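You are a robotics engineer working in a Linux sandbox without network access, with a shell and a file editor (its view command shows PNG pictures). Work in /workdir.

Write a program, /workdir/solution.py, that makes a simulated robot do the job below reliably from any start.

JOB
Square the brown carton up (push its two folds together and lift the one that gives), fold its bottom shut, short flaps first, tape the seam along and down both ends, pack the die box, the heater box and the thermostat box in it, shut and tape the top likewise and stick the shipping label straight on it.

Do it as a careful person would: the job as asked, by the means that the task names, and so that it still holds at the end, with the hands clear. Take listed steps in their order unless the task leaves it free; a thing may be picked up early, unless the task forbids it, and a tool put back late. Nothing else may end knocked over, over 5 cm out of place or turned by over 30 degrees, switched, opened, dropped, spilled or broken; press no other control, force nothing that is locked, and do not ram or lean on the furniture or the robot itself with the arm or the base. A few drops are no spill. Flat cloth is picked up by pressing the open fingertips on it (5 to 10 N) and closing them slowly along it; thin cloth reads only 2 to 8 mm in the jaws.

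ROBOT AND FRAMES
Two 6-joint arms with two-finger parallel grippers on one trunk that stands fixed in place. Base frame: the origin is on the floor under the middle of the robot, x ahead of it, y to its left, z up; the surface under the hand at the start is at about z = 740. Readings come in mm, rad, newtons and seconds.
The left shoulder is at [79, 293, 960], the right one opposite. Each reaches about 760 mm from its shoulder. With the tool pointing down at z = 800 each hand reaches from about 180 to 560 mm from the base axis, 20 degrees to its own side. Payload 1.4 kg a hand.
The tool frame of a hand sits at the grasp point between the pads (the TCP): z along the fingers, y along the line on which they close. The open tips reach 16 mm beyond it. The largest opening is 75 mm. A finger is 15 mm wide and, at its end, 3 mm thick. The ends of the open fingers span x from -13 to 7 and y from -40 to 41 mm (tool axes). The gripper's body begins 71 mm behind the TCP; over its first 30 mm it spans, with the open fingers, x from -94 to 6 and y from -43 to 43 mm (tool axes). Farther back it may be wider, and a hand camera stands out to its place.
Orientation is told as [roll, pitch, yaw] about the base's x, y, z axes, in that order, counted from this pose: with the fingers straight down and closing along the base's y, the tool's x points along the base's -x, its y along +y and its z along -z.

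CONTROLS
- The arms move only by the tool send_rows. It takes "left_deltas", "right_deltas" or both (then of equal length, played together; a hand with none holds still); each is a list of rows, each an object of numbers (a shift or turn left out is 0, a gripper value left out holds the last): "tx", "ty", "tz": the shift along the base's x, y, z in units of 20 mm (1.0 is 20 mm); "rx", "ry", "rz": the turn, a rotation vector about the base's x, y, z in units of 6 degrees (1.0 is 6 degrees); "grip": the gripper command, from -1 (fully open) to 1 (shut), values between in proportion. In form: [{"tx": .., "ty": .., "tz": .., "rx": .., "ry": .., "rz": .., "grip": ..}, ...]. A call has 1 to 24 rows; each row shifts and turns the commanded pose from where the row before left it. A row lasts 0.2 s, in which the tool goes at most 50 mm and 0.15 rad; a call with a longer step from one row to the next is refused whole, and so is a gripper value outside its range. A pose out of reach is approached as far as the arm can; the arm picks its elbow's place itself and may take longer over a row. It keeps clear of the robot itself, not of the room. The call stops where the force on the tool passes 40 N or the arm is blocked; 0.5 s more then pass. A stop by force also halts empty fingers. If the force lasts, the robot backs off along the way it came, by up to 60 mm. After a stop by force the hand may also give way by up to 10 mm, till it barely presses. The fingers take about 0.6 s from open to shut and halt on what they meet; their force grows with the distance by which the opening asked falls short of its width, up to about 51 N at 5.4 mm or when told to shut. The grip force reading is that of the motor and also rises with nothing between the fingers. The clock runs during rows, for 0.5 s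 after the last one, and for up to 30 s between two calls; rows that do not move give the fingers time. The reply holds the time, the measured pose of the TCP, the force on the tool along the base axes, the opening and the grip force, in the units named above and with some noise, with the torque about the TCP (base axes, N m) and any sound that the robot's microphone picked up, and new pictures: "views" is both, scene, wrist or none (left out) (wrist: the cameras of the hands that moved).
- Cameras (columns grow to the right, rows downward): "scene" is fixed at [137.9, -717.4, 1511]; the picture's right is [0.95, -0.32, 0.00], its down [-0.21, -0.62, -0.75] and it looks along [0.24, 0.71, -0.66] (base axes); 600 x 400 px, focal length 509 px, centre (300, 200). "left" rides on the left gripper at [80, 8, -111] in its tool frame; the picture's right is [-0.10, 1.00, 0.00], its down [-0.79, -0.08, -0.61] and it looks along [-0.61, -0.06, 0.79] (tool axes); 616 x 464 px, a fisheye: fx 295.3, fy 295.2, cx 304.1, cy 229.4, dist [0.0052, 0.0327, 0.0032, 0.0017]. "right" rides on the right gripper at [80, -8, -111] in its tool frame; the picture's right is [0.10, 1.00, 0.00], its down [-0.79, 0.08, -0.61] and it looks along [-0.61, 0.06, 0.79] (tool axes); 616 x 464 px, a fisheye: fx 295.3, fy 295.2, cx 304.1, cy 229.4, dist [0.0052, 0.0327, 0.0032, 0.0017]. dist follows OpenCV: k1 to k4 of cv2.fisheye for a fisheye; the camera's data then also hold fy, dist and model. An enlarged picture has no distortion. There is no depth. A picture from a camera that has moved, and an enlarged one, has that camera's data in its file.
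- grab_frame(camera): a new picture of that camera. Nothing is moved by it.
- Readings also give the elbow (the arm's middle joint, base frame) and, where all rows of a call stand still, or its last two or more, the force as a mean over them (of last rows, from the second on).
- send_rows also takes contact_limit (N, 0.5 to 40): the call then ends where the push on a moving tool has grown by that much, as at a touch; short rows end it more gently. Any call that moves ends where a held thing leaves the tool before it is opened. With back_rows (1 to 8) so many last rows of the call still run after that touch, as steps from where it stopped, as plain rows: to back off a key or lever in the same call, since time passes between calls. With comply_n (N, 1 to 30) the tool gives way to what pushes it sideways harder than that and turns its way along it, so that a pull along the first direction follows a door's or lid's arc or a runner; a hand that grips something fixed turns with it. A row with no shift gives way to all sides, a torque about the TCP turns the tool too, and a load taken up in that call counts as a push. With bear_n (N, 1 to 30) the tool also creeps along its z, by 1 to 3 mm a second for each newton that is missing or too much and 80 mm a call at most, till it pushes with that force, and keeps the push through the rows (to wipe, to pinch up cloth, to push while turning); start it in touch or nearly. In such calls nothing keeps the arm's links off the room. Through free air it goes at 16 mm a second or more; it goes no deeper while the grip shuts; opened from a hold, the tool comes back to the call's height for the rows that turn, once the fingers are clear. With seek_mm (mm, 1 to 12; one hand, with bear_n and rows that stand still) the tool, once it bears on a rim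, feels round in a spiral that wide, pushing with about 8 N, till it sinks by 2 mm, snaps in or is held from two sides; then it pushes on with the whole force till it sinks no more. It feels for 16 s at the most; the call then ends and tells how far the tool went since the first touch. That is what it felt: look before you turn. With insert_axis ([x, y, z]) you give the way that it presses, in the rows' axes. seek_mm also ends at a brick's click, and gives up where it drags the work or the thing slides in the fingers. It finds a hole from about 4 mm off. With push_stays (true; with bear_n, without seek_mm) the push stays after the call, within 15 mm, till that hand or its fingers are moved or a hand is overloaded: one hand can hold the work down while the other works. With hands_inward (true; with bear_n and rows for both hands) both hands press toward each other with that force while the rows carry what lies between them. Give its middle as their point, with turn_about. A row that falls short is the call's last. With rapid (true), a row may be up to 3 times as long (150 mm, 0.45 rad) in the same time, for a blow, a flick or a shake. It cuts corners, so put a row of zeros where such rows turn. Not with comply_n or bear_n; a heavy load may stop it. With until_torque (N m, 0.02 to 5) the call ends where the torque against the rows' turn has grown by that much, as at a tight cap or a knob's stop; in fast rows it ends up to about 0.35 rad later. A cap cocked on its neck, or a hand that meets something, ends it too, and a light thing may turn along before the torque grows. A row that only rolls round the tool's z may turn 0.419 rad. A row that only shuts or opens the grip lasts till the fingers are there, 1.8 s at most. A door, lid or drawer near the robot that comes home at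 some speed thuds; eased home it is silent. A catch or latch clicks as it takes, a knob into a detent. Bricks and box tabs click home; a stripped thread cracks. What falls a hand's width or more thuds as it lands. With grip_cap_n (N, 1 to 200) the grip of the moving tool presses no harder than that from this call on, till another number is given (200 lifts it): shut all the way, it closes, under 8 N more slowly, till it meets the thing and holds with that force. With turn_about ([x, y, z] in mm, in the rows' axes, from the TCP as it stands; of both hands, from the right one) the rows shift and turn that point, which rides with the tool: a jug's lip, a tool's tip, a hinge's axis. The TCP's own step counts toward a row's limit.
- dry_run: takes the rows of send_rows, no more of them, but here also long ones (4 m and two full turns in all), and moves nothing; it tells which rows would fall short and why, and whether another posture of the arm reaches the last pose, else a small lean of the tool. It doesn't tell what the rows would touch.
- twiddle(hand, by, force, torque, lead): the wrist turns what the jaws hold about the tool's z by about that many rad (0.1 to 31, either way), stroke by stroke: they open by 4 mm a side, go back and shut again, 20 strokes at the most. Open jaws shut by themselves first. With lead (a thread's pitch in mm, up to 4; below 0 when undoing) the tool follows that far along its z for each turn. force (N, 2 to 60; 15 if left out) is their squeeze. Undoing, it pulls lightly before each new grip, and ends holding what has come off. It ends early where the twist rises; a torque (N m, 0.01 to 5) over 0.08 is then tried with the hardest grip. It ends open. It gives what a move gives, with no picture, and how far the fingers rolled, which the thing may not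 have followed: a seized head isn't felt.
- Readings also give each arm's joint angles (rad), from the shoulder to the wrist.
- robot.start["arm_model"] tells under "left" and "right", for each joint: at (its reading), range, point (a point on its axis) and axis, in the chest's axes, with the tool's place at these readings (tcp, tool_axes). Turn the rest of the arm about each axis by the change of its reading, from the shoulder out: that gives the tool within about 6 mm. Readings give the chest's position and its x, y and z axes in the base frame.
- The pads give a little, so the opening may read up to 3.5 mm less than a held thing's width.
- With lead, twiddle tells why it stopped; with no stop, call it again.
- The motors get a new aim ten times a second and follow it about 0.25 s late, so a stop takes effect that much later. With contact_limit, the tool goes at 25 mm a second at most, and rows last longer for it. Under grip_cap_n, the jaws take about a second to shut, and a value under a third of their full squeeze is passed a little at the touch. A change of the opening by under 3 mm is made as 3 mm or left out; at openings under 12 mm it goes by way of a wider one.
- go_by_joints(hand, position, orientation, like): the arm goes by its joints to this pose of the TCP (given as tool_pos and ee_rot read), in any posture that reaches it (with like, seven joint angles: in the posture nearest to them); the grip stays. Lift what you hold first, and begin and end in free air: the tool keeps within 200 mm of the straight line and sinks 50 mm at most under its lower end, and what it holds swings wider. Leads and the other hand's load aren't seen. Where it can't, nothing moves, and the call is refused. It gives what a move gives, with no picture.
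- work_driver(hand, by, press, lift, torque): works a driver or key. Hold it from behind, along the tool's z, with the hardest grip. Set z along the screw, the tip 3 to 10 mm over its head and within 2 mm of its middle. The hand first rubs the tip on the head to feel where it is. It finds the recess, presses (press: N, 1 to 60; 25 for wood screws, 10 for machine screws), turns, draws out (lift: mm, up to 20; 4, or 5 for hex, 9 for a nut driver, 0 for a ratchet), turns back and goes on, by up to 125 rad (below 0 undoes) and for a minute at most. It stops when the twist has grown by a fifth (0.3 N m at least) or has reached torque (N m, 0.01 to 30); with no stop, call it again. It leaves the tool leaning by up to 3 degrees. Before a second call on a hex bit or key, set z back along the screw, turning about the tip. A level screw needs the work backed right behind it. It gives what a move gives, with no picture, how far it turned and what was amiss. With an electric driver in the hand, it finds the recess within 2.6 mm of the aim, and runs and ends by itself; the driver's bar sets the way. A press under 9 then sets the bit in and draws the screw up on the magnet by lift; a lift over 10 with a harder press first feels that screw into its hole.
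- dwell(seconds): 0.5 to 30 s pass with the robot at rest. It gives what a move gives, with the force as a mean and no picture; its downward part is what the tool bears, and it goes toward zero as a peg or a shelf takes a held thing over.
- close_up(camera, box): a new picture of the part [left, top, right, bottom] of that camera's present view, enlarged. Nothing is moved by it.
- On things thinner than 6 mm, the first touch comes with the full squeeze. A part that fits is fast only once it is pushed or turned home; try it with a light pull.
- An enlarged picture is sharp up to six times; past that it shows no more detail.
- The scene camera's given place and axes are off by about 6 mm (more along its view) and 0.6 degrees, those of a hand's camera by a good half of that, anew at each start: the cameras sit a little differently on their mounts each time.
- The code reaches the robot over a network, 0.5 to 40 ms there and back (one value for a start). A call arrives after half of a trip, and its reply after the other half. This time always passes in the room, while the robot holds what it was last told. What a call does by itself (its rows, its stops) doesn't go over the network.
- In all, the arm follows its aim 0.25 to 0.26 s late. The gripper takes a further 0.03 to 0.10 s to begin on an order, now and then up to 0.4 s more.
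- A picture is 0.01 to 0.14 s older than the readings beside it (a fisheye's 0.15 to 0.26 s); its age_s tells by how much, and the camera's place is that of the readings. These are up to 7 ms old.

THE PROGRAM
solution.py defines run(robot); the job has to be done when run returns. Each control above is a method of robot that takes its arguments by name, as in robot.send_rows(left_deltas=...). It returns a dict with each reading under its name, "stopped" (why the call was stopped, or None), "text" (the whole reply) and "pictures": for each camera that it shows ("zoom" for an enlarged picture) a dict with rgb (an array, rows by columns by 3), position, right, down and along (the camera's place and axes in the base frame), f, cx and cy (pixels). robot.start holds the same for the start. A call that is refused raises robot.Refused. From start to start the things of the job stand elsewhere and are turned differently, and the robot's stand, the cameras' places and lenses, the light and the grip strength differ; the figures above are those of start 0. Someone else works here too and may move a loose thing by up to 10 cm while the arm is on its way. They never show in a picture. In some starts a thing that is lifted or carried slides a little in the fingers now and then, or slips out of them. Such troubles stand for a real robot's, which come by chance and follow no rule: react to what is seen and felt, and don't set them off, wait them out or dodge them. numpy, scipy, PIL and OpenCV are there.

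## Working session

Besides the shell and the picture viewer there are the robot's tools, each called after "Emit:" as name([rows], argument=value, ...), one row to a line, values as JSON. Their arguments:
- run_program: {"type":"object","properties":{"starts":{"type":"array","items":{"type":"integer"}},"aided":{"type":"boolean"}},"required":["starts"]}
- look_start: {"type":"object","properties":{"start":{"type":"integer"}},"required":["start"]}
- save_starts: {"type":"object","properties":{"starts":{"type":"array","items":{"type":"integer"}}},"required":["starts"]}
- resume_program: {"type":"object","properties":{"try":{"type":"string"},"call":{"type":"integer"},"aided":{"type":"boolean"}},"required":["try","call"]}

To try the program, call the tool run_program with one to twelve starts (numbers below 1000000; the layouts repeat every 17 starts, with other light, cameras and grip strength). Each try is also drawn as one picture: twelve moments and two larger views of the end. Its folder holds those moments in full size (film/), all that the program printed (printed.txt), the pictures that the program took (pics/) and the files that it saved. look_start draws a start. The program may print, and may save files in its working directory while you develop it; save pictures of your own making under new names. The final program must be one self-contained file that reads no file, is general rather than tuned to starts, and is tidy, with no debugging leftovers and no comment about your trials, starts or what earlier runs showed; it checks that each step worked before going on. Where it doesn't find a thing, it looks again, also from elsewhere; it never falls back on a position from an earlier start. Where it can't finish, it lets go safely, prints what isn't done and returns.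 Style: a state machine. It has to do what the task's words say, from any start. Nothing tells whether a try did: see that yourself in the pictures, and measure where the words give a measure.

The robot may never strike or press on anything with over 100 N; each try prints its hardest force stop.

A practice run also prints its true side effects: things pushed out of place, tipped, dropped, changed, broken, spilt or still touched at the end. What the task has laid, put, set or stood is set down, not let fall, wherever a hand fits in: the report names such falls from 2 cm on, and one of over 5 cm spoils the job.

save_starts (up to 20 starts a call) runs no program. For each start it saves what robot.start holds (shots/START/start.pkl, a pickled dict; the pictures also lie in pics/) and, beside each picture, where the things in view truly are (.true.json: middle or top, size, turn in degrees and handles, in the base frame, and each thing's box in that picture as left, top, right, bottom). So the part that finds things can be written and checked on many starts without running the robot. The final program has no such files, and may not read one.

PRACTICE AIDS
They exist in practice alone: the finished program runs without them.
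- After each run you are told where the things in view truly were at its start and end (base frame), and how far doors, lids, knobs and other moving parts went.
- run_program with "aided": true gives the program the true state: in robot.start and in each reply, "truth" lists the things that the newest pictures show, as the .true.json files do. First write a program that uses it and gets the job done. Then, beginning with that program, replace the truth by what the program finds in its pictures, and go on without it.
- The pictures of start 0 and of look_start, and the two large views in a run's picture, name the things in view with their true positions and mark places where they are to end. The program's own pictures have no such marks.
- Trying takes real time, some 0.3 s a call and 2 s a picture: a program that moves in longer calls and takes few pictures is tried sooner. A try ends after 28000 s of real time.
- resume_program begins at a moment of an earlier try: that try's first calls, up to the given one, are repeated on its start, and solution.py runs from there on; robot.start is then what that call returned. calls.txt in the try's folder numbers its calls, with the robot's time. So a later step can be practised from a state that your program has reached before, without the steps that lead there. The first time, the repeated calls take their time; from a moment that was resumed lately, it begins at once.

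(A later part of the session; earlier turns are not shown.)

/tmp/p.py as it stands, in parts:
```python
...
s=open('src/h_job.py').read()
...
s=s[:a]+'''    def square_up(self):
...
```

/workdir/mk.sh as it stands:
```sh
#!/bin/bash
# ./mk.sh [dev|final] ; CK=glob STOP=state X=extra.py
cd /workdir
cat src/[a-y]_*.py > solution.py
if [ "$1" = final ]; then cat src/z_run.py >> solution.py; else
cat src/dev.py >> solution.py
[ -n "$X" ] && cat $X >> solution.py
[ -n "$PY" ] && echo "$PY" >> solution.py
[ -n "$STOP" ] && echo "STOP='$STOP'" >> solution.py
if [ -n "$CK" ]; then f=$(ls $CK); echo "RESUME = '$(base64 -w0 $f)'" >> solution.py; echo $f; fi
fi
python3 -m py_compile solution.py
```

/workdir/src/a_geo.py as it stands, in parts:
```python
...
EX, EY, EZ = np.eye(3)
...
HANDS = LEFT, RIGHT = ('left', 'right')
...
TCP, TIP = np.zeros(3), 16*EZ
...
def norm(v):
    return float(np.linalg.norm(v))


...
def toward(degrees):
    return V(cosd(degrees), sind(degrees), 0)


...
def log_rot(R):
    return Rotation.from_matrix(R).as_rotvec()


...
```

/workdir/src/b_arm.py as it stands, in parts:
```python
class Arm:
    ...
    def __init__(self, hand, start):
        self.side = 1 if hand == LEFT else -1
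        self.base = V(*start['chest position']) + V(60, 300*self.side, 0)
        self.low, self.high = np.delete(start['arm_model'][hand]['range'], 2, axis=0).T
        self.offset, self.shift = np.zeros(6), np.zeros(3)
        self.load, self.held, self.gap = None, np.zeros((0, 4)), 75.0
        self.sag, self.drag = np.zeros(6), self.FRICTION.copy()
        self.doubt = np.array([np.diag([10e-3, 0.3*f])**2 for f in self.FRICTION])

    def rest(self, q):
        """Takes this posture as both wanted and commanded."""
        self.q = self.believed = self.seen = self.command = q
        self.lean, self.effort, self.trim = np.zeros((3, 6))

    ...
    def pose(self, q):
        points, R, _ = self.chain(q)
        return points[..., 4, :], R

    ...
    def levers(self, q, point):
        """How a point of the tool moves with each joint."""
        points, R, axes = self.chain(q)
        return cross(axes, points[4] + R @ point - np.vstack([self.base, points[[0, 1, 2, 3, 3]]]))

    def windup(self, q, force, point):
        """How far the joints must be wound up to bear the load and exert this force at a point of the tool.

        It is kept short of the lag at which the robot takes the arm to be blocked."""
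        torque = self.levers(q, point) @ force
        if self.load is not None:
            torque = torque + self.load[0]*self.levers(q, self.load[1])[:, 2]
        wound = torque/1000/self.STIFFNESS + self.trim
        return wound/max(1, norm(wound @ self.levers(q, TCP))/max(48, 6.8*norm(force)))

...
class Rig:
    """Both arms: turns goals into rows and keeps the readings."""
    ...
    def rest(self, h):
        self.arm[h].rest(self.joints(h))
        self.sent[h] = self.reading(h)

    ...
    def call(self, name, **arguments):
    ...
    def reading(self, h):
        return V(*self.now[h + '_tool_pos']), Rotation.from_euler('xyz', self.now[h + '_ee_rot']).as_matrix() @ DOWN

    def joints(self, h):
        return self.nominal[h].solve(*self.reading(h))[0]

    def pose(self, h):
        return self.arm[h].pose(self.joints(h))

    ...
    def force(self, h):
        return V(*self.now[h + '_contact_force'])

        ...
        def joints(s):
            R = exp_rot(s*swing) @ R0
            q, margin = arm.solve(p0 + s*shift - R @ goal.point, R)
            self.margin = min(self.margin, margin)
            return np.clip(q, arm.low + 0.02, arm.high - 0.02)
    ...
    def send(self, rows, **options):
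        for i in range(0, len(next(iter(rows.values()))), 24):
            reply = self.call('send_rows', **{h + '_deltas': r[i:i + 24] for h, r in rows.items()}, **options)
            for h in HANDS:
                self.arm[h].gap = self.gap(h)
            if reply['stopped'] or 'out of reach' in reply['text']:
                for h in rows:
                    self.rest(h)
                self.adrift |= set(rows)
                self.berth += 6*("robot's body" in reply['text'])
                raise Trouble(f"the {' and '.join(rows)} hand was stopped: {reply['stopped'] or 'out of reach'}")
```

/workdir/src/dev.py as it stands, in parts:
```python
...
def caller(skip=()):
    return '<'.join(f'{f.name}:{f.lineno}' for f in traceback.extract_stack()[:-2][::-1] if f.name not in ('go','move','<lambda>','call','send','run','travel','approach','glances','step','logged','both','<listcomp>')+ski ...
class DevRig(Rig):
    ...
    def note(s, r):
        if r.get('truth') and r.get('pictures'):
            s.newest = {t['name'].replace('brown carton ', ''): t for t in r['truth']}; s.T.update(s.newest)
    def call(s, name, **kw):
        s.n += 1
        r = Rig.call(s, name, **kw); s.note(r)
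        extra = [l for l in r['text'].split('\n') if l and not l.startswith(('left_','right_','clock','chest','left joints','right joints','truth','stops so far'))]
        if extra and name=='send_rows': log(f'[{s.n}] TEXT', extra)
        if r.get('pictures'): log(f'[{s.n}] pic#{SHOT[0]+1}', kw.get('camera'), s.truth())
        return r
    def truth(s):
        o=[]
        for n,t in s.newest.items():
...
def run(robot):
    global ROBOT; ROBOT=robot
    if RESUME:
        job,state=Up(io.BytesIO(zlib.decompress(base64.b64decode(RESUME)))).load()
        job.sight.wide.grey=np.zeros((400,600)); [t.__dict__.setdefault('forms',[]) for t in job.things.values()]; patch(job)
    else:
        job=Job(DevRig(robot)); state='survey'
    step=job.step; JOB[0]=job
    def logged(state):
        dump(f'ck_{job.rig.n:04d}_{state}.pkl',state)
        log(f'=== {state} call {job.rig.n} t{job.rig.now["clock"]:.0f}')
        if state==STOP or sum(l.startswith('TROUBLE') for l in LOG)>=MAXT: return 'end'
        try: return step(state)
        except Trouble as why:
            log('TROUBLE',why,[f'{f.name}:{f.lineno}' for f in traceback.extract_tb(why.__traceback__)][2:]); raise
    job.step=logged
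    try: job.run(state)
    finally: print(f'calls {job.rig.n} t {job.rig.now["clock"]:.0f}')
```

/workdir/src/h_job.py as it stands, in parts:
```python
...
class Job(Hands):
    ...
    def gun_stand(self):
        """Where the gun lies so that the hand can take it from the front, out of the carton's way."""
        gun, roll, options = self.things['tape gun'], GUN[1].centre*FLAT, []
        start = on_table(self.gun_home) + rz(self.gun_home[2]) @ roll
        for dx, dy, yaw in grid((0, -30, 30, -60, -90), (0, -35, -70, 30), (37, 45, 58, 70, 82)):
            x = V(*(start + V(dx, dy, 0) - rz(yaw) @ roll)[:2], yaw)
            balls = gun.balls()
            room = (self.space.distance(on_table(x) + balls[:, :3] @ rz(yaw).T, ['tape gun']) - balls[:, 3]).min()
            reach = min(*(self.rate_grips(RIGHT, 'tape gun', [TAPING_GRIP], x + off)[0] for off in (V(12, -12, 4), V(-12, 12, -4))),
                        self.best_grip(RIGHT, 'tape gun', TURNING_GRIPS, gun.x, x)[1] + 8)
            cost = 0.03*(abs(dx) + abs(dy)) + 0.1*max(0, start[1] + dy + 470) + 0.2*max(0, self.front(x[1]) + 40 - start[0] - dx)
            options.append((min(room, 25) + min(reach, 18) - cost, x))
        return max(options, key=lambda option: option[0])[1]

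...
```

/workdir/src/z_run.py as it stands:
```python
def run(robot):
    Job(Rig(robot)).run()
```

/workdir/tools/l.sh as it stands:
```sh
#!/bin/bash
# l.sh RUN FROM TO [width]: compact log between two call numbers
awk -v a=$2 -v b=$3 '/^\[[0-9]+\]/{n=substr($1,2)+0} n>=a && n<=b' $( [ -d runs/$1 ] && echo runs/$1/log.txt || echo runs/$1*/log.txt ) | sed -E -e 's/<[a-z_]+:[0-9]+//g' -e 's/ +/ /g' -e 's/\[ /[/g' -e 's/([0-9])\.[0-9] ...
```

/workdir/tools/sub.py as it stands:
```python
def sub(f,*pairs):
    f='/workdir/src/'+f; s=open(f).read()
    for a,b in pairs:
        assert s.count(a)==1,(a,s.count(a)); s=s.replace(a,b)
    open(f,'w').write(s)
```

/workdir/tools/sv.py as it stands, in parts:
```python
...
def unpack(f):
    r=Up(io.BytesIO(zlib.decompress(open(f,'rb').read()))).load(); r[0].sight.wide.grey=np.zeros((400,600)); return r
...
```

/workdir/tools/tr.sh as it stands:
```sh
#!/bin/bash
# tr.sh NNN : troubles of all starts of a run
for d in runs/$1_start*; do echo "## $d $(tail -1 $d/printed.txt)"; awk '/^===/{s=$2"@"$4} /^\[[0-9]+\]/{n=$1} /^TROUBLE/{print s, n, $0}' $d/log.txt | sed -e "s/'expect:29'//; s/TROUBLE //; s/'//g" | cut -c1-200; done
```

```bash
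cd /workdir && sed -i 's/(37, 45, 58, 70, 82))/(45, 39, 58, 70, 82))/' src/h_job.py && time python3 tools/dry.py 2>&1 | cut -c1-260 | tail -20; PY="MAXT=5" ./mk.sh
```

```text
0: ready_un m33; make_rom th(c0) m29; make_rom m99; squareup m21; squareup m99; stand_up m17; fold_sap m21; fold_sap m25; creaseps m30; fold_lap m20; fold_lap m25; tape_end m28 a47; check_pe m90; tape_end m20 a47; check_pe m90; tip_over m22; stand_up m29; pack
1: ready_un m22; make_rom di(c0) m31; make_rom th(c1) m19; make_rom m99; squareup m22; squareup m99; stand_up m26; fold_sap m16; fold_sap m27; creaseps m27; fold_lap m27; fold_lap m33; tape_end m28 a46; check_pe m90; tape_end m28 a46; check_pe m90; tip_over m2
2: ready_un m33; make_rom m99; squareup m23; squareup m99; stand_up m24; fold_sap m19; fold_sap m23; creaseps m29; fold_lap m30; fold_lap m32; tape_end m28 a47; check_pe m90; tape_end m24 a47; check_pe m90; tip_over m21; stand_up m29; packck di(c3) m6; packck 
3: ready_un m27; make_rom di(c2) m31; make_rom m99; squareup m14; squareup m99; stand_up m26; fold_sap m21; fold_sap m25; creaseps m30; fold_lap m20; fold_lap m25; tape_end m27 a47; check_pe m90; tape_end m20 a47; check_pe m90; tip_over m22; stand_up m29; pack
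4: ready_un m33; make_rom m99; squareup m18; squareup m99; stand_up m19; fold_sap m19; fold_sap m23; creaseps m29; fold_lap m30; fold_lap m32; tape_end m28 a47; check_pe m90; tape_end m24 a47; check_pe m90; tip_over m21; stand_up m29; packck di(c0) m12; packck
5: ready_un m28; make_rom di(c0) m26; make_rom th(c6) m34; make_rom m99; squareup m26; squareup m99; stand_up m25; fold_sap m21; fold_sap m25; creaseps m30; fold_lap m20; fold_lap m25; tape_end m26 a47; check_pe m90; tape_end m20 a47; check_pe m90; tip_over m2
6: ready_un m19; make_rom di(c0) m33; make_rom m99; squareup m21; squareup m99; stand_up m26; fold_sap m16; fold_sap m27; creaseps m27; fold_lap m27; fold_lap m33; tape_end m28 a46; check_pe m90; tape_end m28 a46; check_pe m90; tip_over m21; stand_up m29; pack
7: ready_un m32; make_rom m99; squareup m26; squareup m99; stand_up m25; fold_sap m21; fold_sap m25; creaseps m30; fold_lap m20; fold_lap m25; tape_end m28 a47; check_pe m90; tape_end m20 a47; check_pe m90; tip_over m22; stand_up m29; packck di(c0) m21; packck
8: ready_un m28; make_rom di(c1) m45; make_rom m99; squareup m21; squareup m99; stand_up m26; fold_sap m16; fold_sap m27; creaseps m27; fold_lap m27; fold_lap m33; tape_end m28 a46; check_pe m90; tape_end m28 a46; check_pe m90; tip_over m21; stand_up m29; pack
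9: ready_un m33; make_rom m99; squareup m25; squareup m99; stand_up m19; fold_sap m21; fold_sap m25; creaseps m30; fold_lap m20; fold_lap m25; tape_end m28 a47; check_pe m90; tape_end m20 a47; check_pe m90; tip_over m22; stand_up m29; packck di(c2) m18; packck
10: ready_un m24; make_rom m99; squareup m27; squareup m99; stand_up m25; fold_sap m21; fold_sap m25; creaseps m30; fold_lap m20; fold_lap m25; tape_end m25 a47; check_pe m90; tape_end m20 a47; check_pe m90; tip_over m22; stand_up m29; packck di(c0) m21; packc
11: ready_un m33; make_rom th(c0) m22; make_rom m99; squareup m15; squareup m99; stand_up m25; fold_sap m21; fold_sap m25; creaseps m30; fold_lap m20; fold_lap m25; tape_end m26 a47; check_pe m90; tape_end m20 a47; check_pe m90; tip_over m22; stand_up m29; pac
12: ready_un m32; make_rom m99; squareup m23; squareup m99; stand_up m24; fold_sap m19; fold_sap m23; creaseps m29; fold_lap m30; fold_lap m32; tape_end m28 a47; check_pe m90; tape_end m24 a47; check_pe m90; tip_over m21; stand_up m29; packck di(c2) m21; packc
13: ready_un m26; make_rom di(c0) m37; make_rom th(c1) m30; make_rom m99; squareup m21; squareup m99; stand_up m25; fold_sap m16; fold_sap m27; creaseps m27; fold_lap m27; fold_lap m33; tape_end m28 a46; check_pe m90; tape_end m28 a46; check_pe m90; tip_over m
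14: ready_un m34; make_rom he(c0) m24; make_rom di(c3) m12; make_rom m99; squareup m14; squareup m99; stand_up m24; fold_sap m21; fold_sap m25; creaseps m30; fold_lap m20; fold_lap m25; tape_end m28 a47; check_pe m90; tape_end m20 a47; check_pe m90; tip_over m
15: ready_un m35; make_rom m99; squareup m13; squareup m99; stand_up m25; fold_sap m21; fold_sap m25; creaseps m30; fold_lap m20; fold_lap m25; tape_end m28 a47; check_pe m90; tape_end m20 a47; check_pe m90; tip_over m22; stand_up m29; packck di(c7) m23; packc
16: ready_un m33; make_rom di(c1) m28; make_rom th(c0) m27; make_rom m99; squareup m29; squareup m99; stand_up m26; fold_sap m21; fold_sap m25; creaseps m30; fold_lap m20; fold_lap m25; tape_end m28 a47; check_pe m90; tape_end m20 a47; check_pe m90; tip_over m
real	6m30.152s
user	9m56.975s
sys	0m7.252s
```

Emit:
run_program(starts=[3,4,5,9], aided=true)

```text
start 3: the program ran to its end; ended at 1162 s after 721 calls; force stops 0; side effects: none; picture: runs/084_start3/film.png
truly, at the start (base frame, mm): brown carton middle [361.0, -120.0, 742.0], turned -126.0 degrees; die box middle [385.0, 81.0, 760.0], turned -60.0 degrees; brown carton inside top [324.0, -94.0, 813.0], turned -126.0 degrees; heater box middle [283.0, 313.0, 758.0], turned -129.0 degrees; thermostat box middle [363.0, 203.0, 759.0], turned -85.0 degrees; shipping label middle [493.0, 151.0, 815.0], turned -90.0 degrees; brown carton left bottom flap middle [311.0, -48.0, 748.0], turned to 0.0 degrees (shut 90.0, open 0.0); brown carton left wall middle [378.0, -96.0, 748.0], turned to 2.0 degrees (shut 90.0, open 0.0); brown carton front bottom flap middle [290.0, -70.0, 742.0], turned to 0.0 degrees (shut 90.0, open 0.0); brown carton back wall middle [279.0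, -234.0, 751.0], turned to 178.0 degrees (shut 90.0, open 0.0); brown carton back bottom flap middle [209.0, -184.0, 751.0], turned to 0.0 degrees (shut 90.0, open 0.0); brown carton left top flap middle [445.0, -144.0, 748.0], turned to 0.0 degrees (shut 90.0, open 0.0); label feeder middle [519.0, 151.0, 777.0], turned -90.0 degrees; brown carton front top flap middle [431.0, -171.0, 742.0], turned to 0.0 degrees (shut 90.0, open 0.0); brown carton back top flap middle [349.0, -284.0, 751.0], turned to 0.0 degrees (shut 90.0, open 0.0); red tape gun middle [440.0, -452.0, 769.0], turned -2.0 degrees
truly, at the end (base frame, mm): brown carton middle [457.0, -96.0, 792.0], turned -68.0 degrees; shipping label middle [364.0, -136.0, 845.0], turned -159.0 degrees; red tape gun middle [451.0, -456.0, 769.0], turned -1.0 degrees; brown carton right wall middle [429.0, -218.0, 792.0], turned to 89.3 degrees (shut 90.0, open 0.0); brown carton right top flap middle [415.0, -185.0, 839.0], turned to 89.8 degrees (shut 90.0, open 0.0); brown carton back wall middle [324.0, -151.0, 792.0], turned to 90.7 degrees (shut 90.0, open 0.0); brown carton back top flap middle [357.0, -138.0, 843.0], turned to 89.9 degrees (shut 90.0, open 0.0); brown carton back bottom flap middle [357.0, -138.0, 742.0], turned to 90.0 degrees (shut 90.0, open 0.0); brown carton front top flap middle [424.0, -109.0, 843.0], turned to 90.2 degrees (shut 90.0, open 0.0); leaflet middle [730.0, -257.0, 873.0], turned -91.0 degrees; brown carton left top flap middle [366.0, -62.0, 839.0], turned to 89.8 degrees (shut 90.0, open 0.0); brown carton left wall middle [352.0, -29.0, 792.0], turned to 89.3 degrees (shut 90.0, open 0.0); label feeder middle [520.0, 151.0, 777.0], turned -90.0 degrees
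truly, parts that move: brown carton left bottom flap turns from 90 (shut) to 0 (open) degrees: 0 at the start, 0 to 141.2 on the way, 89.7 at the end; brown carton left wall turns from 90 (shut) to 0 (open) degrees: 2 at the start, 2 to 135 on the way, 89.3 at the end; brown carton front bottom flap turns from 90 (shut) to 0 (open) degrees: 0 at the start, -1.5 to 90.4 on the way, 90 at the end; brown carton back wall turns from 90 (shut) to 0 (open) degrees: 178 at the start, 45 to 178 on the way, 90.7 at the end; brown carton back bottom flap turns from 90 (shut) to 0 (open) degrees: 0 at the start, -1.4 to 90.3 on the way, 90 at the end; brown carton left top flap turns from 90 (shut) to 0 (open) degrees: 0 at the start, 0 to 138.5 on the way, 89.8 at the end; brown carton front top flap turns from 90 (shut) to 0 (open) degrees: 0 at the start, -1.3 to 90.3 on the way, 90.2 at the end; brown carton back top flap turns from 90 (shut) to 0 (open) degrees: 0 at the start, -3.2 to 90.3 on the way, 89.9 at the end
The job is done.
calls 721 t 1162

start 4: the program ran to its end; ended at 1185 s after 747 calls; force stops 0; side effects: none; picture: runs/084_start4/film.png
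truly, at the start (base frame, mm): brown carton middle [420.0, -60.0, 742.0], turned -78.0 degrees; die box middle [342.0, 129.0, 760.0], turned -169.0 degrees; brown carton inside top [377.0, -69.0, 813.0], turned -78.0 degrees; heater box middle [417.0, 368.0, 758.0], turned -17.0 degrees; thermostat box middle [333.0, 237.0, 759.0], turned 17.0 degrees; shipping label middle [516.0, 141.0, 815.0], turned -75.0 degrees; brown carton left bottom flap middle [334.0, -48.0, 748.0], turned to 0.0 degrees (shut 90.0, open 0.0); brown carton front bottom flap middle [336.0, -78.0, 742.0], turned to 0.0 degrees (shut 90.0, open 0.0); label feeder middle [541.0, 148.0, 777.0], turned -75.0 degrees; brown carton left wall middle [414.0, -31.0, 748.0], turned to 2.0 degrees (shut 90.0, open 0.0); brown carton back bottom flap middle [364.0, -215.0, 751.0], turned to 0.0 degrees (shut 90.0, open 0.0); brown carton left top flap middle [495.0, -14.0, 748.0], turned to 0.0 degrees (shut 90.0, open 0.0); brown carton back wall middle [449.0, -197.0, 751.0], turned to 178.0 degrees (shut 90.0, open 0.0); brown carton front top flap middle [505.0, -43.0, 742.0], turned to 0.0 degrees (shut 90.0, open 0.0); brown carton back top flap middle [533.0, -180.0, 751.0], turned to 0.0 degrees (shut 90.0, open 0.0); red tape gun middle [432.0, -400.0, 769.0], turned 32.0 degrees
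truly, at the end (base frame, mm): brown carton middle [457.0, -75.0, 792.0], turned -51.0 degrees; shipping label middle [386.0, -140.0, 845.0], turned -142.0 degrees; red tape gun middle [437.0, -398.0, 769.0], turned 32.0 degrees; brown carton right wall middle [466.0, -200.0, 792.0], turned to 89.2 degrees (shut 90.0, open 0.0); brown carton right top flap middle [443.0, -173.0, 839.0], turned to 90.0 degrees (shut 90.0, open 0.0); label feeder middle [541.0, 148.0, 777.0], turned -75.0 degrees; brown carton back wall middle [347.0, -167.0, 792.0], turned to 90.8 degrees (shut 90.0, open 0.0); brown carton back top flap middle [374.0, -144.0, 843.0], turned to 90.3 degrees (shut 90.0, open 0.0); brown carton left top flap middle [360.0, -69.0, 839.0], turned to 90.0 degrees (shut 90.0, open 0.0); brown carton back bottom flap middle [374.0, -144.0, 742.0], turned to 90.0 degrees (shut 90.0, open 0.0); brown carton front top flap middle [429.0, -98.0, 843.0], turned to 90.2 degrees (shut 90.0, open 0.0); brown carton left wall middle [338.0, -42.0, 792.0], turned to 89.2 degrees (shut 90.0, open 0.0); brown carton left bottom flap middle [360.0, -69.0, 745.0], turned to 89.7 degrees (shut 90.0, open 0.0)
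truly, parts that move: brown carton left bottom flap turns from 90 (shut) to 0 (open) degrees: 0 at the start, 0 to 141.5 on the way, 89.7 at the end; brown carton front bottom flap turns from 90 (shut) to 0 (open) degrees: 0 at the start, -3.7 to 90.4 on the way, 90 at the end; brown carton left wall turns from 90 (shut) to 0 (open) degrees: 2 at the start, 2 to 135 on the way, 89.2 at the end; brown carton back bottom flap turns from 90 (shut) to 0 (open) degrees: 0 at the start, -0.6 to 90.3 on the way, 90 at the end; brown carton left top flap turns from 90 (shut) to 0 (open) degrees: 0 at the start, 0 to 138.4 on the way, 90 at the end; brown carton back wall turns from 90 (shut) to 0 (open) degrees: 178 at the start, 45 to 178 on the way, 90.8 at the end; brown carton front top flap turns from 90 (shut) to 0 (open) degrees: 0 at the start, -1.2 to 90.4 on the way, 90.2 at the end; brown carton back top flap turns from 90 (shut) to 0 (open) degrees: 0 at the start, 0 to 90.3 on the way, 90.3 at the end
The job is done.
calls 747 t 1184

start 5: the program ran to its end; ended at 1379 s after 863 calls; force stops 0; side effects: none; picture: runs/084_start5/film.png
truly, at the start (base frame, mm): brown carton middle [368.0, -143.0, 742.0], turned -84.0 degrees; die box middle [306.0, 45.0, 760.0], turned 86.0 degrees; brown carton inside top [323.0, -148.0, 813.0], turned -84.0 degrees; heater box middle [242.0, 207.0, 758.0], turned 63.0 degrees; thermostat box middle [463.0, 58.0, 759.0], turned -14.0 degrees; shipping label middle [462.0, 190.0, 815.0], turned -101.0 degrees; brown carton left bottom flap middle [282.0, -122.0, 748.0], turned to 0.0 degrees (shut 90.0, open 0.0); brown carton front bottom flap middle [282.0, -152.0, 742.0], turned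 to 0.0 degrees (shut 90.0, open 0.0); brown carton left wall middle [364.0, -113.0, 748.0], turned to 2.0 degrees (shut 90.0, open 0.0); label feeder middle [488.0, 185.0, 777.0], turned -101.0 degrees; brown carton back bottom flap middle [298.0, -291.0, 751.0], turned to 0.0 degrees (shut 90.0, open 0.0); brown carton left top flap middle [446.0, -103.0, 748.0], turned to 0.0 degrees (shut 90.0, open 0.0); brown carton back wall middle [384.0, -282.0, 751.0], turned to 178.0 degrees (shut 90.0, open 0.0); brown carton front top flap middle [454.0, -133.0, 742.0], turned to 0.0 degrees (shut 90.0, open 0.0); brown carton back top flap middle [469.0, -272.0, 751.0], turned to 0.0 degrees (shut 90.0, open 0.0)
truly, at the end (base frame, mm): brown carton middle [464.0, -107.0, 792.0], turned -79.0 degrees; shipping label middle [368.0, -128.0, 845.0], turned -167.0 degrees; red tape gun middle [414.0, -546.0, 769.0], turned 16.0 degrees; brown carton right wall middle [414.0, -222.0, 792.0], turned to 89.3 degrees (shut 90.0, open 0.0); brown carton right top flap middle [407.0, -187.0, 839.0], turned to 89.9 degrees (shut 90.0, open 0.0)
truly, parts that move: brown carton left bottom flap turns from 90 (shut) to 0 (open) degrees: 0 at the start, 0 to 141.6 on the way, 89.7 at the end; brown carton front bottom flap turns from 90 (shut) to 0 (open) degrees: 0 at the start, -0.1 to 90.4 on the way, 90 at the end; brown carton left wall turns from 90 (shut) to 0 (open) degrees: 2 at the start, 2 to 135 on the way, 89.3 at the end; brown carton back bottom flap turns from 90 (shut) to 0 (open) degrees: 0 at the start, -0.8 to 90.3 on the way, 90 at the end; brown carton left top flap turns from 90 (shut) to 0 (open) degrees: 0 at the start, 0 to 138.3 on the way, 89.9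 at the end; brown carton back wall turns from 90 (shut) to 0 (open) degrees: 178 at the start, 45 to 178 on the way, 90.7 at the end; brown carton front top flap turns from 90 (shut) to 0 (open) degrees: 0 at the start, -1.3 to 90.4 on the way, 90.2 at the end; brown carton back top flap turns from 90 (shut) to 0 (open) degrees: 0 at the start, -0.6 to 90.3 on the way, 90 at the end
make room: the left hand was stopped: stopped in row 7 (left hand): the held thing left the tool; the commanded pose is now the measured one
stand up: the carton isn't between the fingers
The job is done.
calls 863 t 1379

start 9: the program ran to its end; ended at 1039 s after 647 calls; force stops 0; side effects: sc carton is still touched; sc carton back is still touched; picture: runs/084_start9/film.png
truly, at the start (base frame, mm): brown carton middle [420.0, -150.0, 742.0], turned -98.0 degrees; die box middle [254.0, 74.0, 760.0], turned -20.0 degrees; brown carton inside top [376.0, -144.0, 813.0], turned -98.0 degrees; heater box middle [304.0, 228.0, 758.0], turned -44.0 degrees; thermostat box middle [379.0, 88.0, 759.0], turned 90.0 degrees; shipping label middle [468.0, 97.0, 815.0], turned -101.0 degrees; brown carton back bottom flap middle [315.0, -277.0, 751.0], turned to 0.0 degrees (shut 90.0, open 0.0); brown carton front bottom flap middle [335.0, -138.0, 742.0], turned to 0.0 degrees (shut 90.0, open 0.0); brown carton back wall middle [400.0, -289.0, 751.0], turned to 178.0 degrees (shut 90.0, open 0.0); brown carton left bottom flap middle [343.0, -109.0, 748.0], turned to 0.0 degrees (shut 90.0, open 0.0); brown carton left wall middle [424.0, -120.0, 748.0], turned to 2.0 degrees (shut 90.0, open 0.0); label feeder middle [494.0, 92.0, 777.0], turned -101.0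 degrees; brown carton back top flap middle [486.0, -301.0, 751.0], turned to 0.0 degrees (shut 90.0, open 0.0); brown carton front top flap middle [506.0, -162.0, 742.0], turned to 0.0 degrees (shut 90.0, open 0.0); brown carton left top flap middle [506.0, -132.0, 748.0], turned to 0.0 degrees (shut 90.0, open 0.0); leaflet middle [692.0, -260.0, 873.0], turned -84.0 degrees
truly, at the end (base frame, mm): brown carton middle [347.0, -75.0, 793.0], turned 43.0 degrees; shipping label middle [465.0, 105.0, 815.0], turned -106.0 degrees; brown carton back wall middle [447.0, -178.0, 792.0], turned to 90.9 degrees (shut 90.0, open 0.0); brown carton back top flap middle [422.0, -152.0, 843.0], turned to 89.7 degrees (shut 90.0, open 0.0); brown carton front top flap middle [371.0, -101.0, 843.0], turned to 90.3 degrees (shut 90.0, open 0.0); brown carton left top flap middle [348.0, -171.0, 839.0], turned to 90.0 degrees (shut 90.0, open 0.0); brown carton right top flap middle [445.0, -81.0, 839.0], turned to 90.0 degrees (shut 90.0, open 0.0); brown carton left bottom flap middle [348.0, -171.0, 746.0], turned to 89.7 degrees (shut 90.0, open 0.0); brown carton left wall middle [323.0, -196.0, 793.0], turned to 89.1 degrees (shut 90.0, open 0.0); brown carton right wall middle [471.0, -56.0, 793.0], turned to 89.1 degrees (shut 90.0, open 0.0); label feeder middle [490.0, 98.0, 777.0], turned -106.0 degrees; leaflet middle [692.0, -260.0, 873.0], turned -84.0 degrees; red tape gun middle [423.0, -544.0, 769.0], turned 45.0 degrees
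truly, parts that move: brown carton back bottom flap turns from 90 (shut) to 0 (open) degrees: 0 at the start, 0 to 90.3 on the way, 89.9 at the end; brown carton front bottom flap turns from 90 (shut) to 0 (open) degrees: 0 at the start, 0 to 90.4 on the way, 89.9 at the end; brown carton back wall turns from 90 (shut) to 0 (open) degrees: 178 at the start, 45 to 178 on the way, 90.9 at the end; brown carton left bottom flap turns from 90 (shut) to 0 (open) degrees: 0 at the start, 0 to 141.4 on the way, 89.7 at the end; brown carton left wall turns from 90 (shut) to 0 (open) degrees: 2 at the start, 2 to 135 on the way, 89.1 at the end; brown carton back top flap turns from 90 (shut) to 0 (open) degrees: 0 at the start, 0 to 90.3 on the way, 89.7 at the end; brown carton front top flap turns from 90 (shut) to 0 (open) degrees: 0 at the start, -2.6 to 90.4 on the way, 90.3 at the end; brown carton left top flap turns from 90 (shut) to 0 (open) degrees: 0 at the start, 0 to 138.3 on the way, 90 at the end
fold long flap: the left and right hand was stopped: stopped in row 7 (left hand): the arm was blocked (hand on something outside); the commanded pose is now the measured one
tape end: the left and right hand was stopped: stopped in row 8 (left hand): the arm was blocked (hand on something outside); the commanded pose is now the measured one
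tape end: the left and right hand was stopped: stopped in row 8 (left hand): the arm was blocked (hand on something outside); the commanded pose is now the measured one
tape end: the left and right hand was stopped: stopped in row 8 (left hand): the arm was blocked (hand on something outside); the commanded pose is now the measured one
tape end: the left and right hand was stopped: stopped in row 8 (left hand): the arm was blocked (hand on something outside); the commanded pose is now the measured one
Not done: tape the top, stick the label on straight, put the tape gun back
calls 647 t 1038
```

```bash
cd /workdir && tools/tr.sh 084 | cut -c1-150; grep -n "^===" runs/084_start9/log.txt | tail -14 | tr '\n' ';'; grep -B4 -A3 "held thing left" runs/084_start5/log.txt | head -12 | cut -c1-200
```

```text
## runs/084_start3 calls 721 t 1162
## runs/084_start4 calls 747 t 1184
## runs/084_start5 calls 863 t 1379
make_room@65 [75] the left hand was stopped: stopped in row 7 (left hand): the held thing left the tool; the commanded pose is now the measured one [m
stand_up@151 [161] the carton isnt between the fingers [stand_up:1828, roll_carton:1362, clamp:1287, check:1270, ]
## runs/084_start9 calls 647 t 1038
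fold_long_flap@508 [517] the left and right hand was stopped: stopped in row 7 (left hand): the arm was blocked (hand on something outside); the comma
tape_end@596 [616] the left and right hand was stopped: stopped in row 8 (left hand): the arm was blocked (hand on something outside); the commanded p
tape_end@616 [627] the left and right hand was stopped: stopped in row 8 (left hand): the arm was blocked (hand on something outside); the commanded p
tape_end@627 [638] the left and right hand was stopped: stopped in row 8 (left hand): the arm was blocked (hand on something outside); the commanded p
tape_end@638 [647] the left and right hand was stopped: stopped in row 8 (left hand): the arm was blocked (hand on something outside); the commanded p
566:=== pack call 461 t750;567:=== fold_short_flap call 461 t750;597:=== fold_short_flap call 486 t786;612:=== crease_short_flaps call 498 t804;624:=== fold_long_flap call 508 t840;638:=== fold_long_flap call 517 t854;653:=== fold_long_flap call 530 t878;668:=== tape_end call 542 t898;735:=== check_tape call 594 t974;740:=== tape_end call 596 t976;767:=== tape_end call 616 t1006;782:=== tape_end call 627 t1018;797:=== tape_end call 638 t1029;810:=== tape_end call 647 t1038;[71] t119 grasp:1425<take:1440<move_box:1694<make_room | l [299 96 806] e[ 0.9 -0.8 0 ] r0 F[-1 0 1] g75
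[72] t121 grasp:1426<take:1440<move_box:1694<make_room | l [299 96 776] e[ 0 -0.6 0.1] r0 F[ 0 -0 1] g75
[73] t125 grasp:1427<take:1440<move_box:1694<make_room | l [299 96 759] e[-0.1 -0.6 -0.7] r0 F[-2 1 5] g51
[74] t126 take:1441<move_box:1694<make_room:1725 | l [298 97 801] e[-0.2 0.3 0.6] r0 F[ 0 -1 -4] g51
[75] TEXT ['stopped in row 7 (left hand): the held thing left the tool; the commanded pose is now the measured one']
[75] t128 put:1483<move_box:1695<make_room:1725 | l [296 104 873] e[0 0 0] r0 F[-0 1 1] g35
TROUBLE the left hand was stopped: stopped in row 7 (left hand): the held thing left the tool; the commanded pose is now the measured one ['make_room:1725', 'move_box:1695', 'put:1483', 'approach:678'
=== make_room call 75 t128
[76] t130 let_go:1477<back_off:1498<recover:1585 | l [296 104 873] e[0.2 0.4 0.2] r0 F[ 0 -1 1] g75
[77] t132 back_off:1508<recover:1585 | l [279 174 944] e[-1.6 0.3 0.2] r0 F[-1 -0 -2] g75 | r [ 374 -620 893] e[-0.2 0.3 -9.7] r1 F[ 0 0 -3] g52
```

```bash
cd /workdir && tools/l.sh 084_start9 508 519 170; tools/l.sh 084_start9 596 622 170; grep -A3 "^=== make_room call 75" runs/084_start5/log.txt >/dev/null; tools/l.sh 084_start5 66 82 150 | grep -E "LOCATE|NOTF"
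```

```text
[508] t840 crease_short_flaps:1860 | l [394 -54 931] e[2 -2 1] r1 F[0 -1 -1] g0 | r [387 -195 930] e[0 1 1 ] r0 F[0 0 -3] g0
=== fold_long_flap call 508 t840
[509] t843 make_way:709<shift_car | l [570 94 1136] e[-1 2 -4] r1 F[2 0 -1] g0 | r [535 -295 1058] e[-1 0 0] r1 F[-3 0 -1] g0
[510] pic#113 scene C[320,-124,793]y88t90 kb=90 lb=90 lt=84 lw=88 rt=82
 LOCATE carton x=[389 -124 -92 92 0 0 0 0] err=[-2 0 0]
[511] t846 clamp:1271 | l [396 4 903] e[2 -1 2] r1 F[1 0 1] g0 | r [382 -254 897] e[-1 0 -2] r0 F[0 0 0] g0
[512] pic#114 left C[320,-124,793]y88t90 lb=90 lt=84 lw=88 rb=90 rt=82
[513] pic#115 right C[320,-124,793]y88t90 lb=90 lt=84 lw=88 rb=90 rt=82
 RECHECK carton x=[388 -125 -92 92 0 0 0 0] err=[-3 -1 0] m0 s0 n308
[514] t848 clamp:1273 | l [394 -1 811] e[0 -1 1] r0 F[1 0 0] g0 | r [382 -246 810] e[-1 2 0] r1 F[0 0 2] g0
[515] t850 clamp:1281 | l [388 -21 810] e[-4 -1 0] r1 F[1 3 -2] g0 | r [386 -227 812] e[0 1 1] r1 F[1 -2 -3] g0
[516] t852 clamp:1286 | l [366 -24 814] e[8 0 0] r1 F[2 4 -2] g0 | r [416 -222 816] e[-1 1 1] r1 F[-1 -5 -2] g0
[517] TEXT ['stopped in row 7 (left hand): the arm was blocked (hand on something outside); the commanded pose is now the measured one']
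[517] t854 clamp:1286 | l [314 -48 814] e[0 0 0] r0 F[-1 0 0] g0 | r [462 -203 817] e[0 0 0] r0 F[0 -1 0] g0
TROUBLE the left and right hand was stopped: stopped in row 7 (left hand): the arm was blocked (hand on something outside); the commanded pose is now the measured one ['f
=== fold_long_flap call 517 t854
[518] t856 back_off:1508 | l [278 -13 902] e[2 -3 4] r2 F[2 -2 0] g0 | r [454 -259 896] e[-2 1 -2 ] r1 F[1 1 -2] g0
 REALIGN {'left', 'right'}
[596] pic#128 scene C[342,-174,793]y133t90 fb=90 ft=90 kb=90 kt=90 lt=90 rt=90
 LOCATE carton x=[391 -123 -47 90 0 0 0 0] err=[-3 1 0]
 SHOWS 1
=== tape_end call 596 t976
[597] pic#129 scene C[342,-174,793]y133t90 fb=90 ft=90 kb=90 kt=90 lt=90 rt=90
 LOCATE carton x=[392 -124 -47 90 0 0 0 0] err=[-2 0 0 ]
[598] t982 clamp:1271 | l [304 -31 898] e[1 -1 -1] r0 F[0 0 2] g0 | r [479 -217 900] e[-1 2 0] r1 F[-1 0 -1] g0
[599] pic#130 left C[342,-174,793]y133t90 fb=90 ft=90 kb=90 kt=90 lb=90 lt=90 lw=89 rt=90
[600] pic#131 right C[342,-174,793]y133t90 fb=90 ft=90 kb=90 kt=90 lb=90 lt=90 lw=89 rt=90
 RECHECK carton x=[392 -124 -46 90 0 0 0 0] err=[-1 0 0] m0 s0 n289
[602] t985 clamp:1273 | l [311 -39 814] e[3 -5 3] r2 F[-1 1 1] g0 | r [476 -214 812] e[0 1 1] r0 F[-3 -1 0] g0
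[603] t986 clamp:1273 | l [308 -35 811] e[0 -1 0] r0 F[1 -2 0] g0
[603] t986 clamp:1273 | l [308 -35 811] e[0 -1 0] r0 F[1 -2 0] g0 | r [476 -214 812] e[0 1 1] r0 F[-5 -1 -1] g0
[604] t988 clamp:1281 | l [321 -47 813] e[0 0 2] r0 F[-1 1 -2] g0 | r [460 -202 805] e[-2 -1 -5] r1 F[0 -3 -2] g0
[605] t990 clamp:1286 | l [373 -19 812] e[-5 1 -2] r1 F[-4 8 -2] g0 | r [410 -224 815] e[8 3 1] r2 F[4 -6 -3] g0
[606] t993 clamp:1286 | l [469 -54 815] e[3 1 1] r1 F[0 7 -2] g0 | r [316 -194 819] e[4 0 4] r1 F[-1 -6 -3] g0
[607] t994 clamp:1286 | l [468 -54 811] e[2 1 1 ] r1 F[3 4 -1] g0 | r [313 -193 811] e[2 1 1] r1 F[-4 -5 0] g0
[608] t996 clamp:1288 | l [483 -41 815] e[2 0 1] r1 F[-5 2 0] g0 | r [294 -203 813] e[-1 4 0] r1 F[2 2 0] g0
[609] t997 clamp:1289 | l [487 -41 901] e[1 -3 0] r1 F[-1 0 -2] g0 | r [295 -209 902] e[3 2 2] r1 F[0 1 -2] g0
[610] pic#132 scene C[346,-71,793]y42t90 fb=90 ft=90 kt=90 lb=90 lt=90 lw=89 rt=90
 LOCATE carton x=[392 -125 -138 91 0 0 0 0] err=[-3 0 0]
[611] t1000 clamp:1271 | l [322 -46 897] e[-3 4 -2] r1 F[3 -2 0] g0 | r [458 -199 899] e[0 0 0] r1 F[-3 0 0] g0
[612] pic#133 left C[346,-71,793]y42t90 fb=90 ft=90 kb=90 kt=90 lb=90 lt=90 lw=89 rt=90
[613] pic#134 right C[346,-71,793]y42t90 fb=90 ft=90 kb=90 kt=90 lb=90 lt=90 lw=89 rt=90
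 RECHECK carton x=[394 -125 -137 91 0 0 0 0] err=[0 0 0] m0 s0 n327
[615] t1003 clamp:1273 | l [330 -56 810] e[0 -1 0] r0 F[-2 3 0] g0
[615] t1003 clamp:1273 | l [330 -56 810] e[0 -1 0] r0 F[-2 3 0] g0 | r [457 -195 810] e[2 0 0] r1 F[0 0 2] g0
[616] TEXT ['stopped in row 8 (left hand): the arm was blocked (hand on something outside); the commanded pose is now the measured one']
[616] t1006 clamp:1281 | l [341 -69 809] e[0 0 0] r0 F[0 0 1] g0 | r [442 -183 806] e[0 0 0] r0 F[0 -1 0] g0
TROUBLE the left and right hand was stopped: stopped in row 8 (left hand): the arm was blocked (hand on something outside); the commanded pose is now the measured one ['t
=== tape_end call 616 t1006
[617] t1008 back_off:1508 | l [299 -36 896] e[4 0 5] r1 F[2 -2 -1] g0 | r [439 -220 893] e[-4 2 -4] r1 F[0 -1 0] g0
 REALIGN {'left', 'right'}
[620] pic#135 scene C[346,-72,793]y42t90 fb=90 ft=90 kb=90 kt=90 lb=90 lt=90 lw=89 rt=90
 LOCATE carton x=[393 -125 -138 91 0 0 0 0] err=[-2 0 0]
[621] t1011 clamp:1271 | l [329 -51 900] e[3 0 0] r0 F[-3 2 0] g0 | r [458 -199 898] e[-1 0 -1] r0 F[-4 0 -1] g0
[622] pic#136 left C[346,-72,793]y42t90 fb=90 ft=90 kb=90 kt=90 lb=90 lt=90 lw=89 rt=90
 LOCATE die box x=[300 99 30] err=[-7 3 0]
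 LOCATE die box x=[315 84 24] err=[-7 3 0]
```

```bash
cd /workdir && cat tools/t_wind.py; sed -n 614,618p runs/084_start9/calls.txt
```

```text
exec(open('/workdir/tools/dry.py').read().rsplit("if __name__",1)[0])
mv=FRig.move; W={}
def move(s,**kw):
    mv(s,**kw)
    for h in HANDS:
        a=s.arm[h]
        if np.abs(a.effort).max()>1e-3 and kw.get(h):
            p,R=a.pose(a.q); p2,R2=a.pose(a.q+a.effort); f=[f for f in traceback.extract_stack()[:-1] if f.name not in('go','both','swing')][-1]
            k=(STATE,f.name,f.lineno,h[0]); v=(round(norm(p2-p)),round(np.degrees(norm(log_rot(R2@R.T))),1),np.degrees(a.effort).round(1))
            if v[0]>W.get(k,(35,))[0]: W[k]=v
FRig.move=move
J=make(int(sys.argv[1])); STATE='ready_gun'; J.rig.worst=J.rig.near=99
while STATE!='end': STATE=getattr(J,STATE)()
for k,v in W.items(): print(*k,*v)
614 1002.1 s send_rows
615 1003.0 s send_rows
616 1005.7 s send_rows
617 1007.9 s send_rows
618 1008.6 s go_by_joints
```

```bash
cd /workdir && cat > /tmp/t9.py <<'EOF'
exec(open('/workdir/tools/sv.py').read())
for ck,c in (('ck_0616_tape_end',-47),('ck_0627_tape_end',-47),('ck_0517_fold_long_flap',-47)):
  job,st=unpack(f'/workdir/runs/084_start9/{ck}.pkl')
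  for h,side in job.SIDES.items():
    a=job.rig.arm[h]; q=job.rig.joints(h); F=6*toward(c+side)+2.1*EZ
    w=a.windup(q,F,TIP); raw=a.levers(q,TIP)@F/1000/a.STIFFNESS
    fr=np.sign(w)*a.drag
    P=lambda q:a.pose(q)[0]
    print(ck,h,'raw %.0f capped %.0f +sag %.0f +fric %.0f'%(norm(P(q+raw)-P(q)),norm(P(q+w)-P(q)),norm(P(q+w+a.sag)-P(q)),norm(P(q+w+a.sag+fr)-P(q))),'deg',np.degrees(w+a.sag+fr),'rot %.0f'%np.degrees(norm(log_rot(a.pose(q+w+a.sag+fr)[1]@a.pose(q)[1].T))), a.drag*1000)
EOF
python3 /tmp/t9.py
```

```text
ck_0616_tape_end left raw 69 capped 48 +sag 52 +fric 81 deg [-0.6 -2.5 -3.  -8.   2.   2.3] rot 14 [ 6.3 26.8 17.4 29.7 22.6 15.6]
ck_0616_tape_end right raw 38 capped 38 +sag 37 +fric 49 deg [ 1.9 -1.7  1.5  6.2 -6.8  2.2] rot 10 [ 8.3 25.4 17.4 24.3 17.4 16.2]
ck_0627_tape_end left raw 69 capped 48 +sag 54 +fric 82 deg [-0.4 -2.7 -2.5 -9.   1.9  2. ] rot 15 [ 6.1 26.6 17.3 29.7 22.7 15.1]
ck_0627_tape_end right raw 38 capped 38 +sag 38 +fric 51 deg [ 2.1 -1.5  1.3  6.5 -6.9  2.4] rot 10 [ 8.3 25.4 18.3 24.6 16.8 16.2]
ck_0517_fold_long_flap left raw 67 capped 48 +sag 50 +fric 76 deg [-0.2 -2.7 -2.  -9.   1.9  2.1] rot 14 [ 6.  25.7 14.9 27.7 22.  15.6]
ck_0517_fold_long_flap right raw 39 capped 39 +sag 36 +fric 49 deg [ 1.7 -1.5  1.   7.1 -6.6  2.2] rot 10 [ 9.  22.7 18.1 24.2 16.3 14.6]
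```

```bash
cd /workdir && cat > /tmp/e.py <<'EOF'
exec(open('tools/sub.py').read())
sub('b_arm.py',
("self.load, self.held, self.gap = None, np.zeros((0, 4)), 75.0","self.load, self.held, self.gap, self.restraint = None, np.zeros((0, 4)), 75.0, 1.0"),
("/max(48, 6.8*norm(force)))","*self.restraint/max(48, 6.8*norm(force)))"),
("""                for h in rows:
                    self.rest(h)
""","""                for h in rows:
                    self.arm[h].restraint += 0.15*(f'({h} hand): the arm was blocked' in reply['text'] and self.arm[h].effort.any())
                    self.rest(h)
"""))
sub('dev.py',
("""        r = Rig.call(s, name, **kw); s.note(r)
""","""        r = Rig.call(s, name, **kw); s.note(r)
        for h in HANDS:
            if h+'_deltas' in kw and len(kw[h+'_deltas'])<24:
                p,R=s.reading(h); d=s.sent[h][0]-p
                if norm(d)>50: open('off.txt','a').write(f"{s.n} {h} {caller().split('<')[0]} {norm(d):.0f} {np.degrees(norm(log_rot(s.sent[h][1]@R.T))):.0f} {norm(s.force(h)):.1f} {int(f'({h} hand): the arm was blocked' in r['text'])}\\n")
"""),
("[t.__dict__.setdefault('forms',[]) for t in job.things.values()];","[a.__dict__.setdefault('restraint',1.0) for a in job.rig.arm.values()];"))
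EOF
python3 /tmp/e.py; PY="MAXT=6" ./mk.sh
```

```text
(no output)
```

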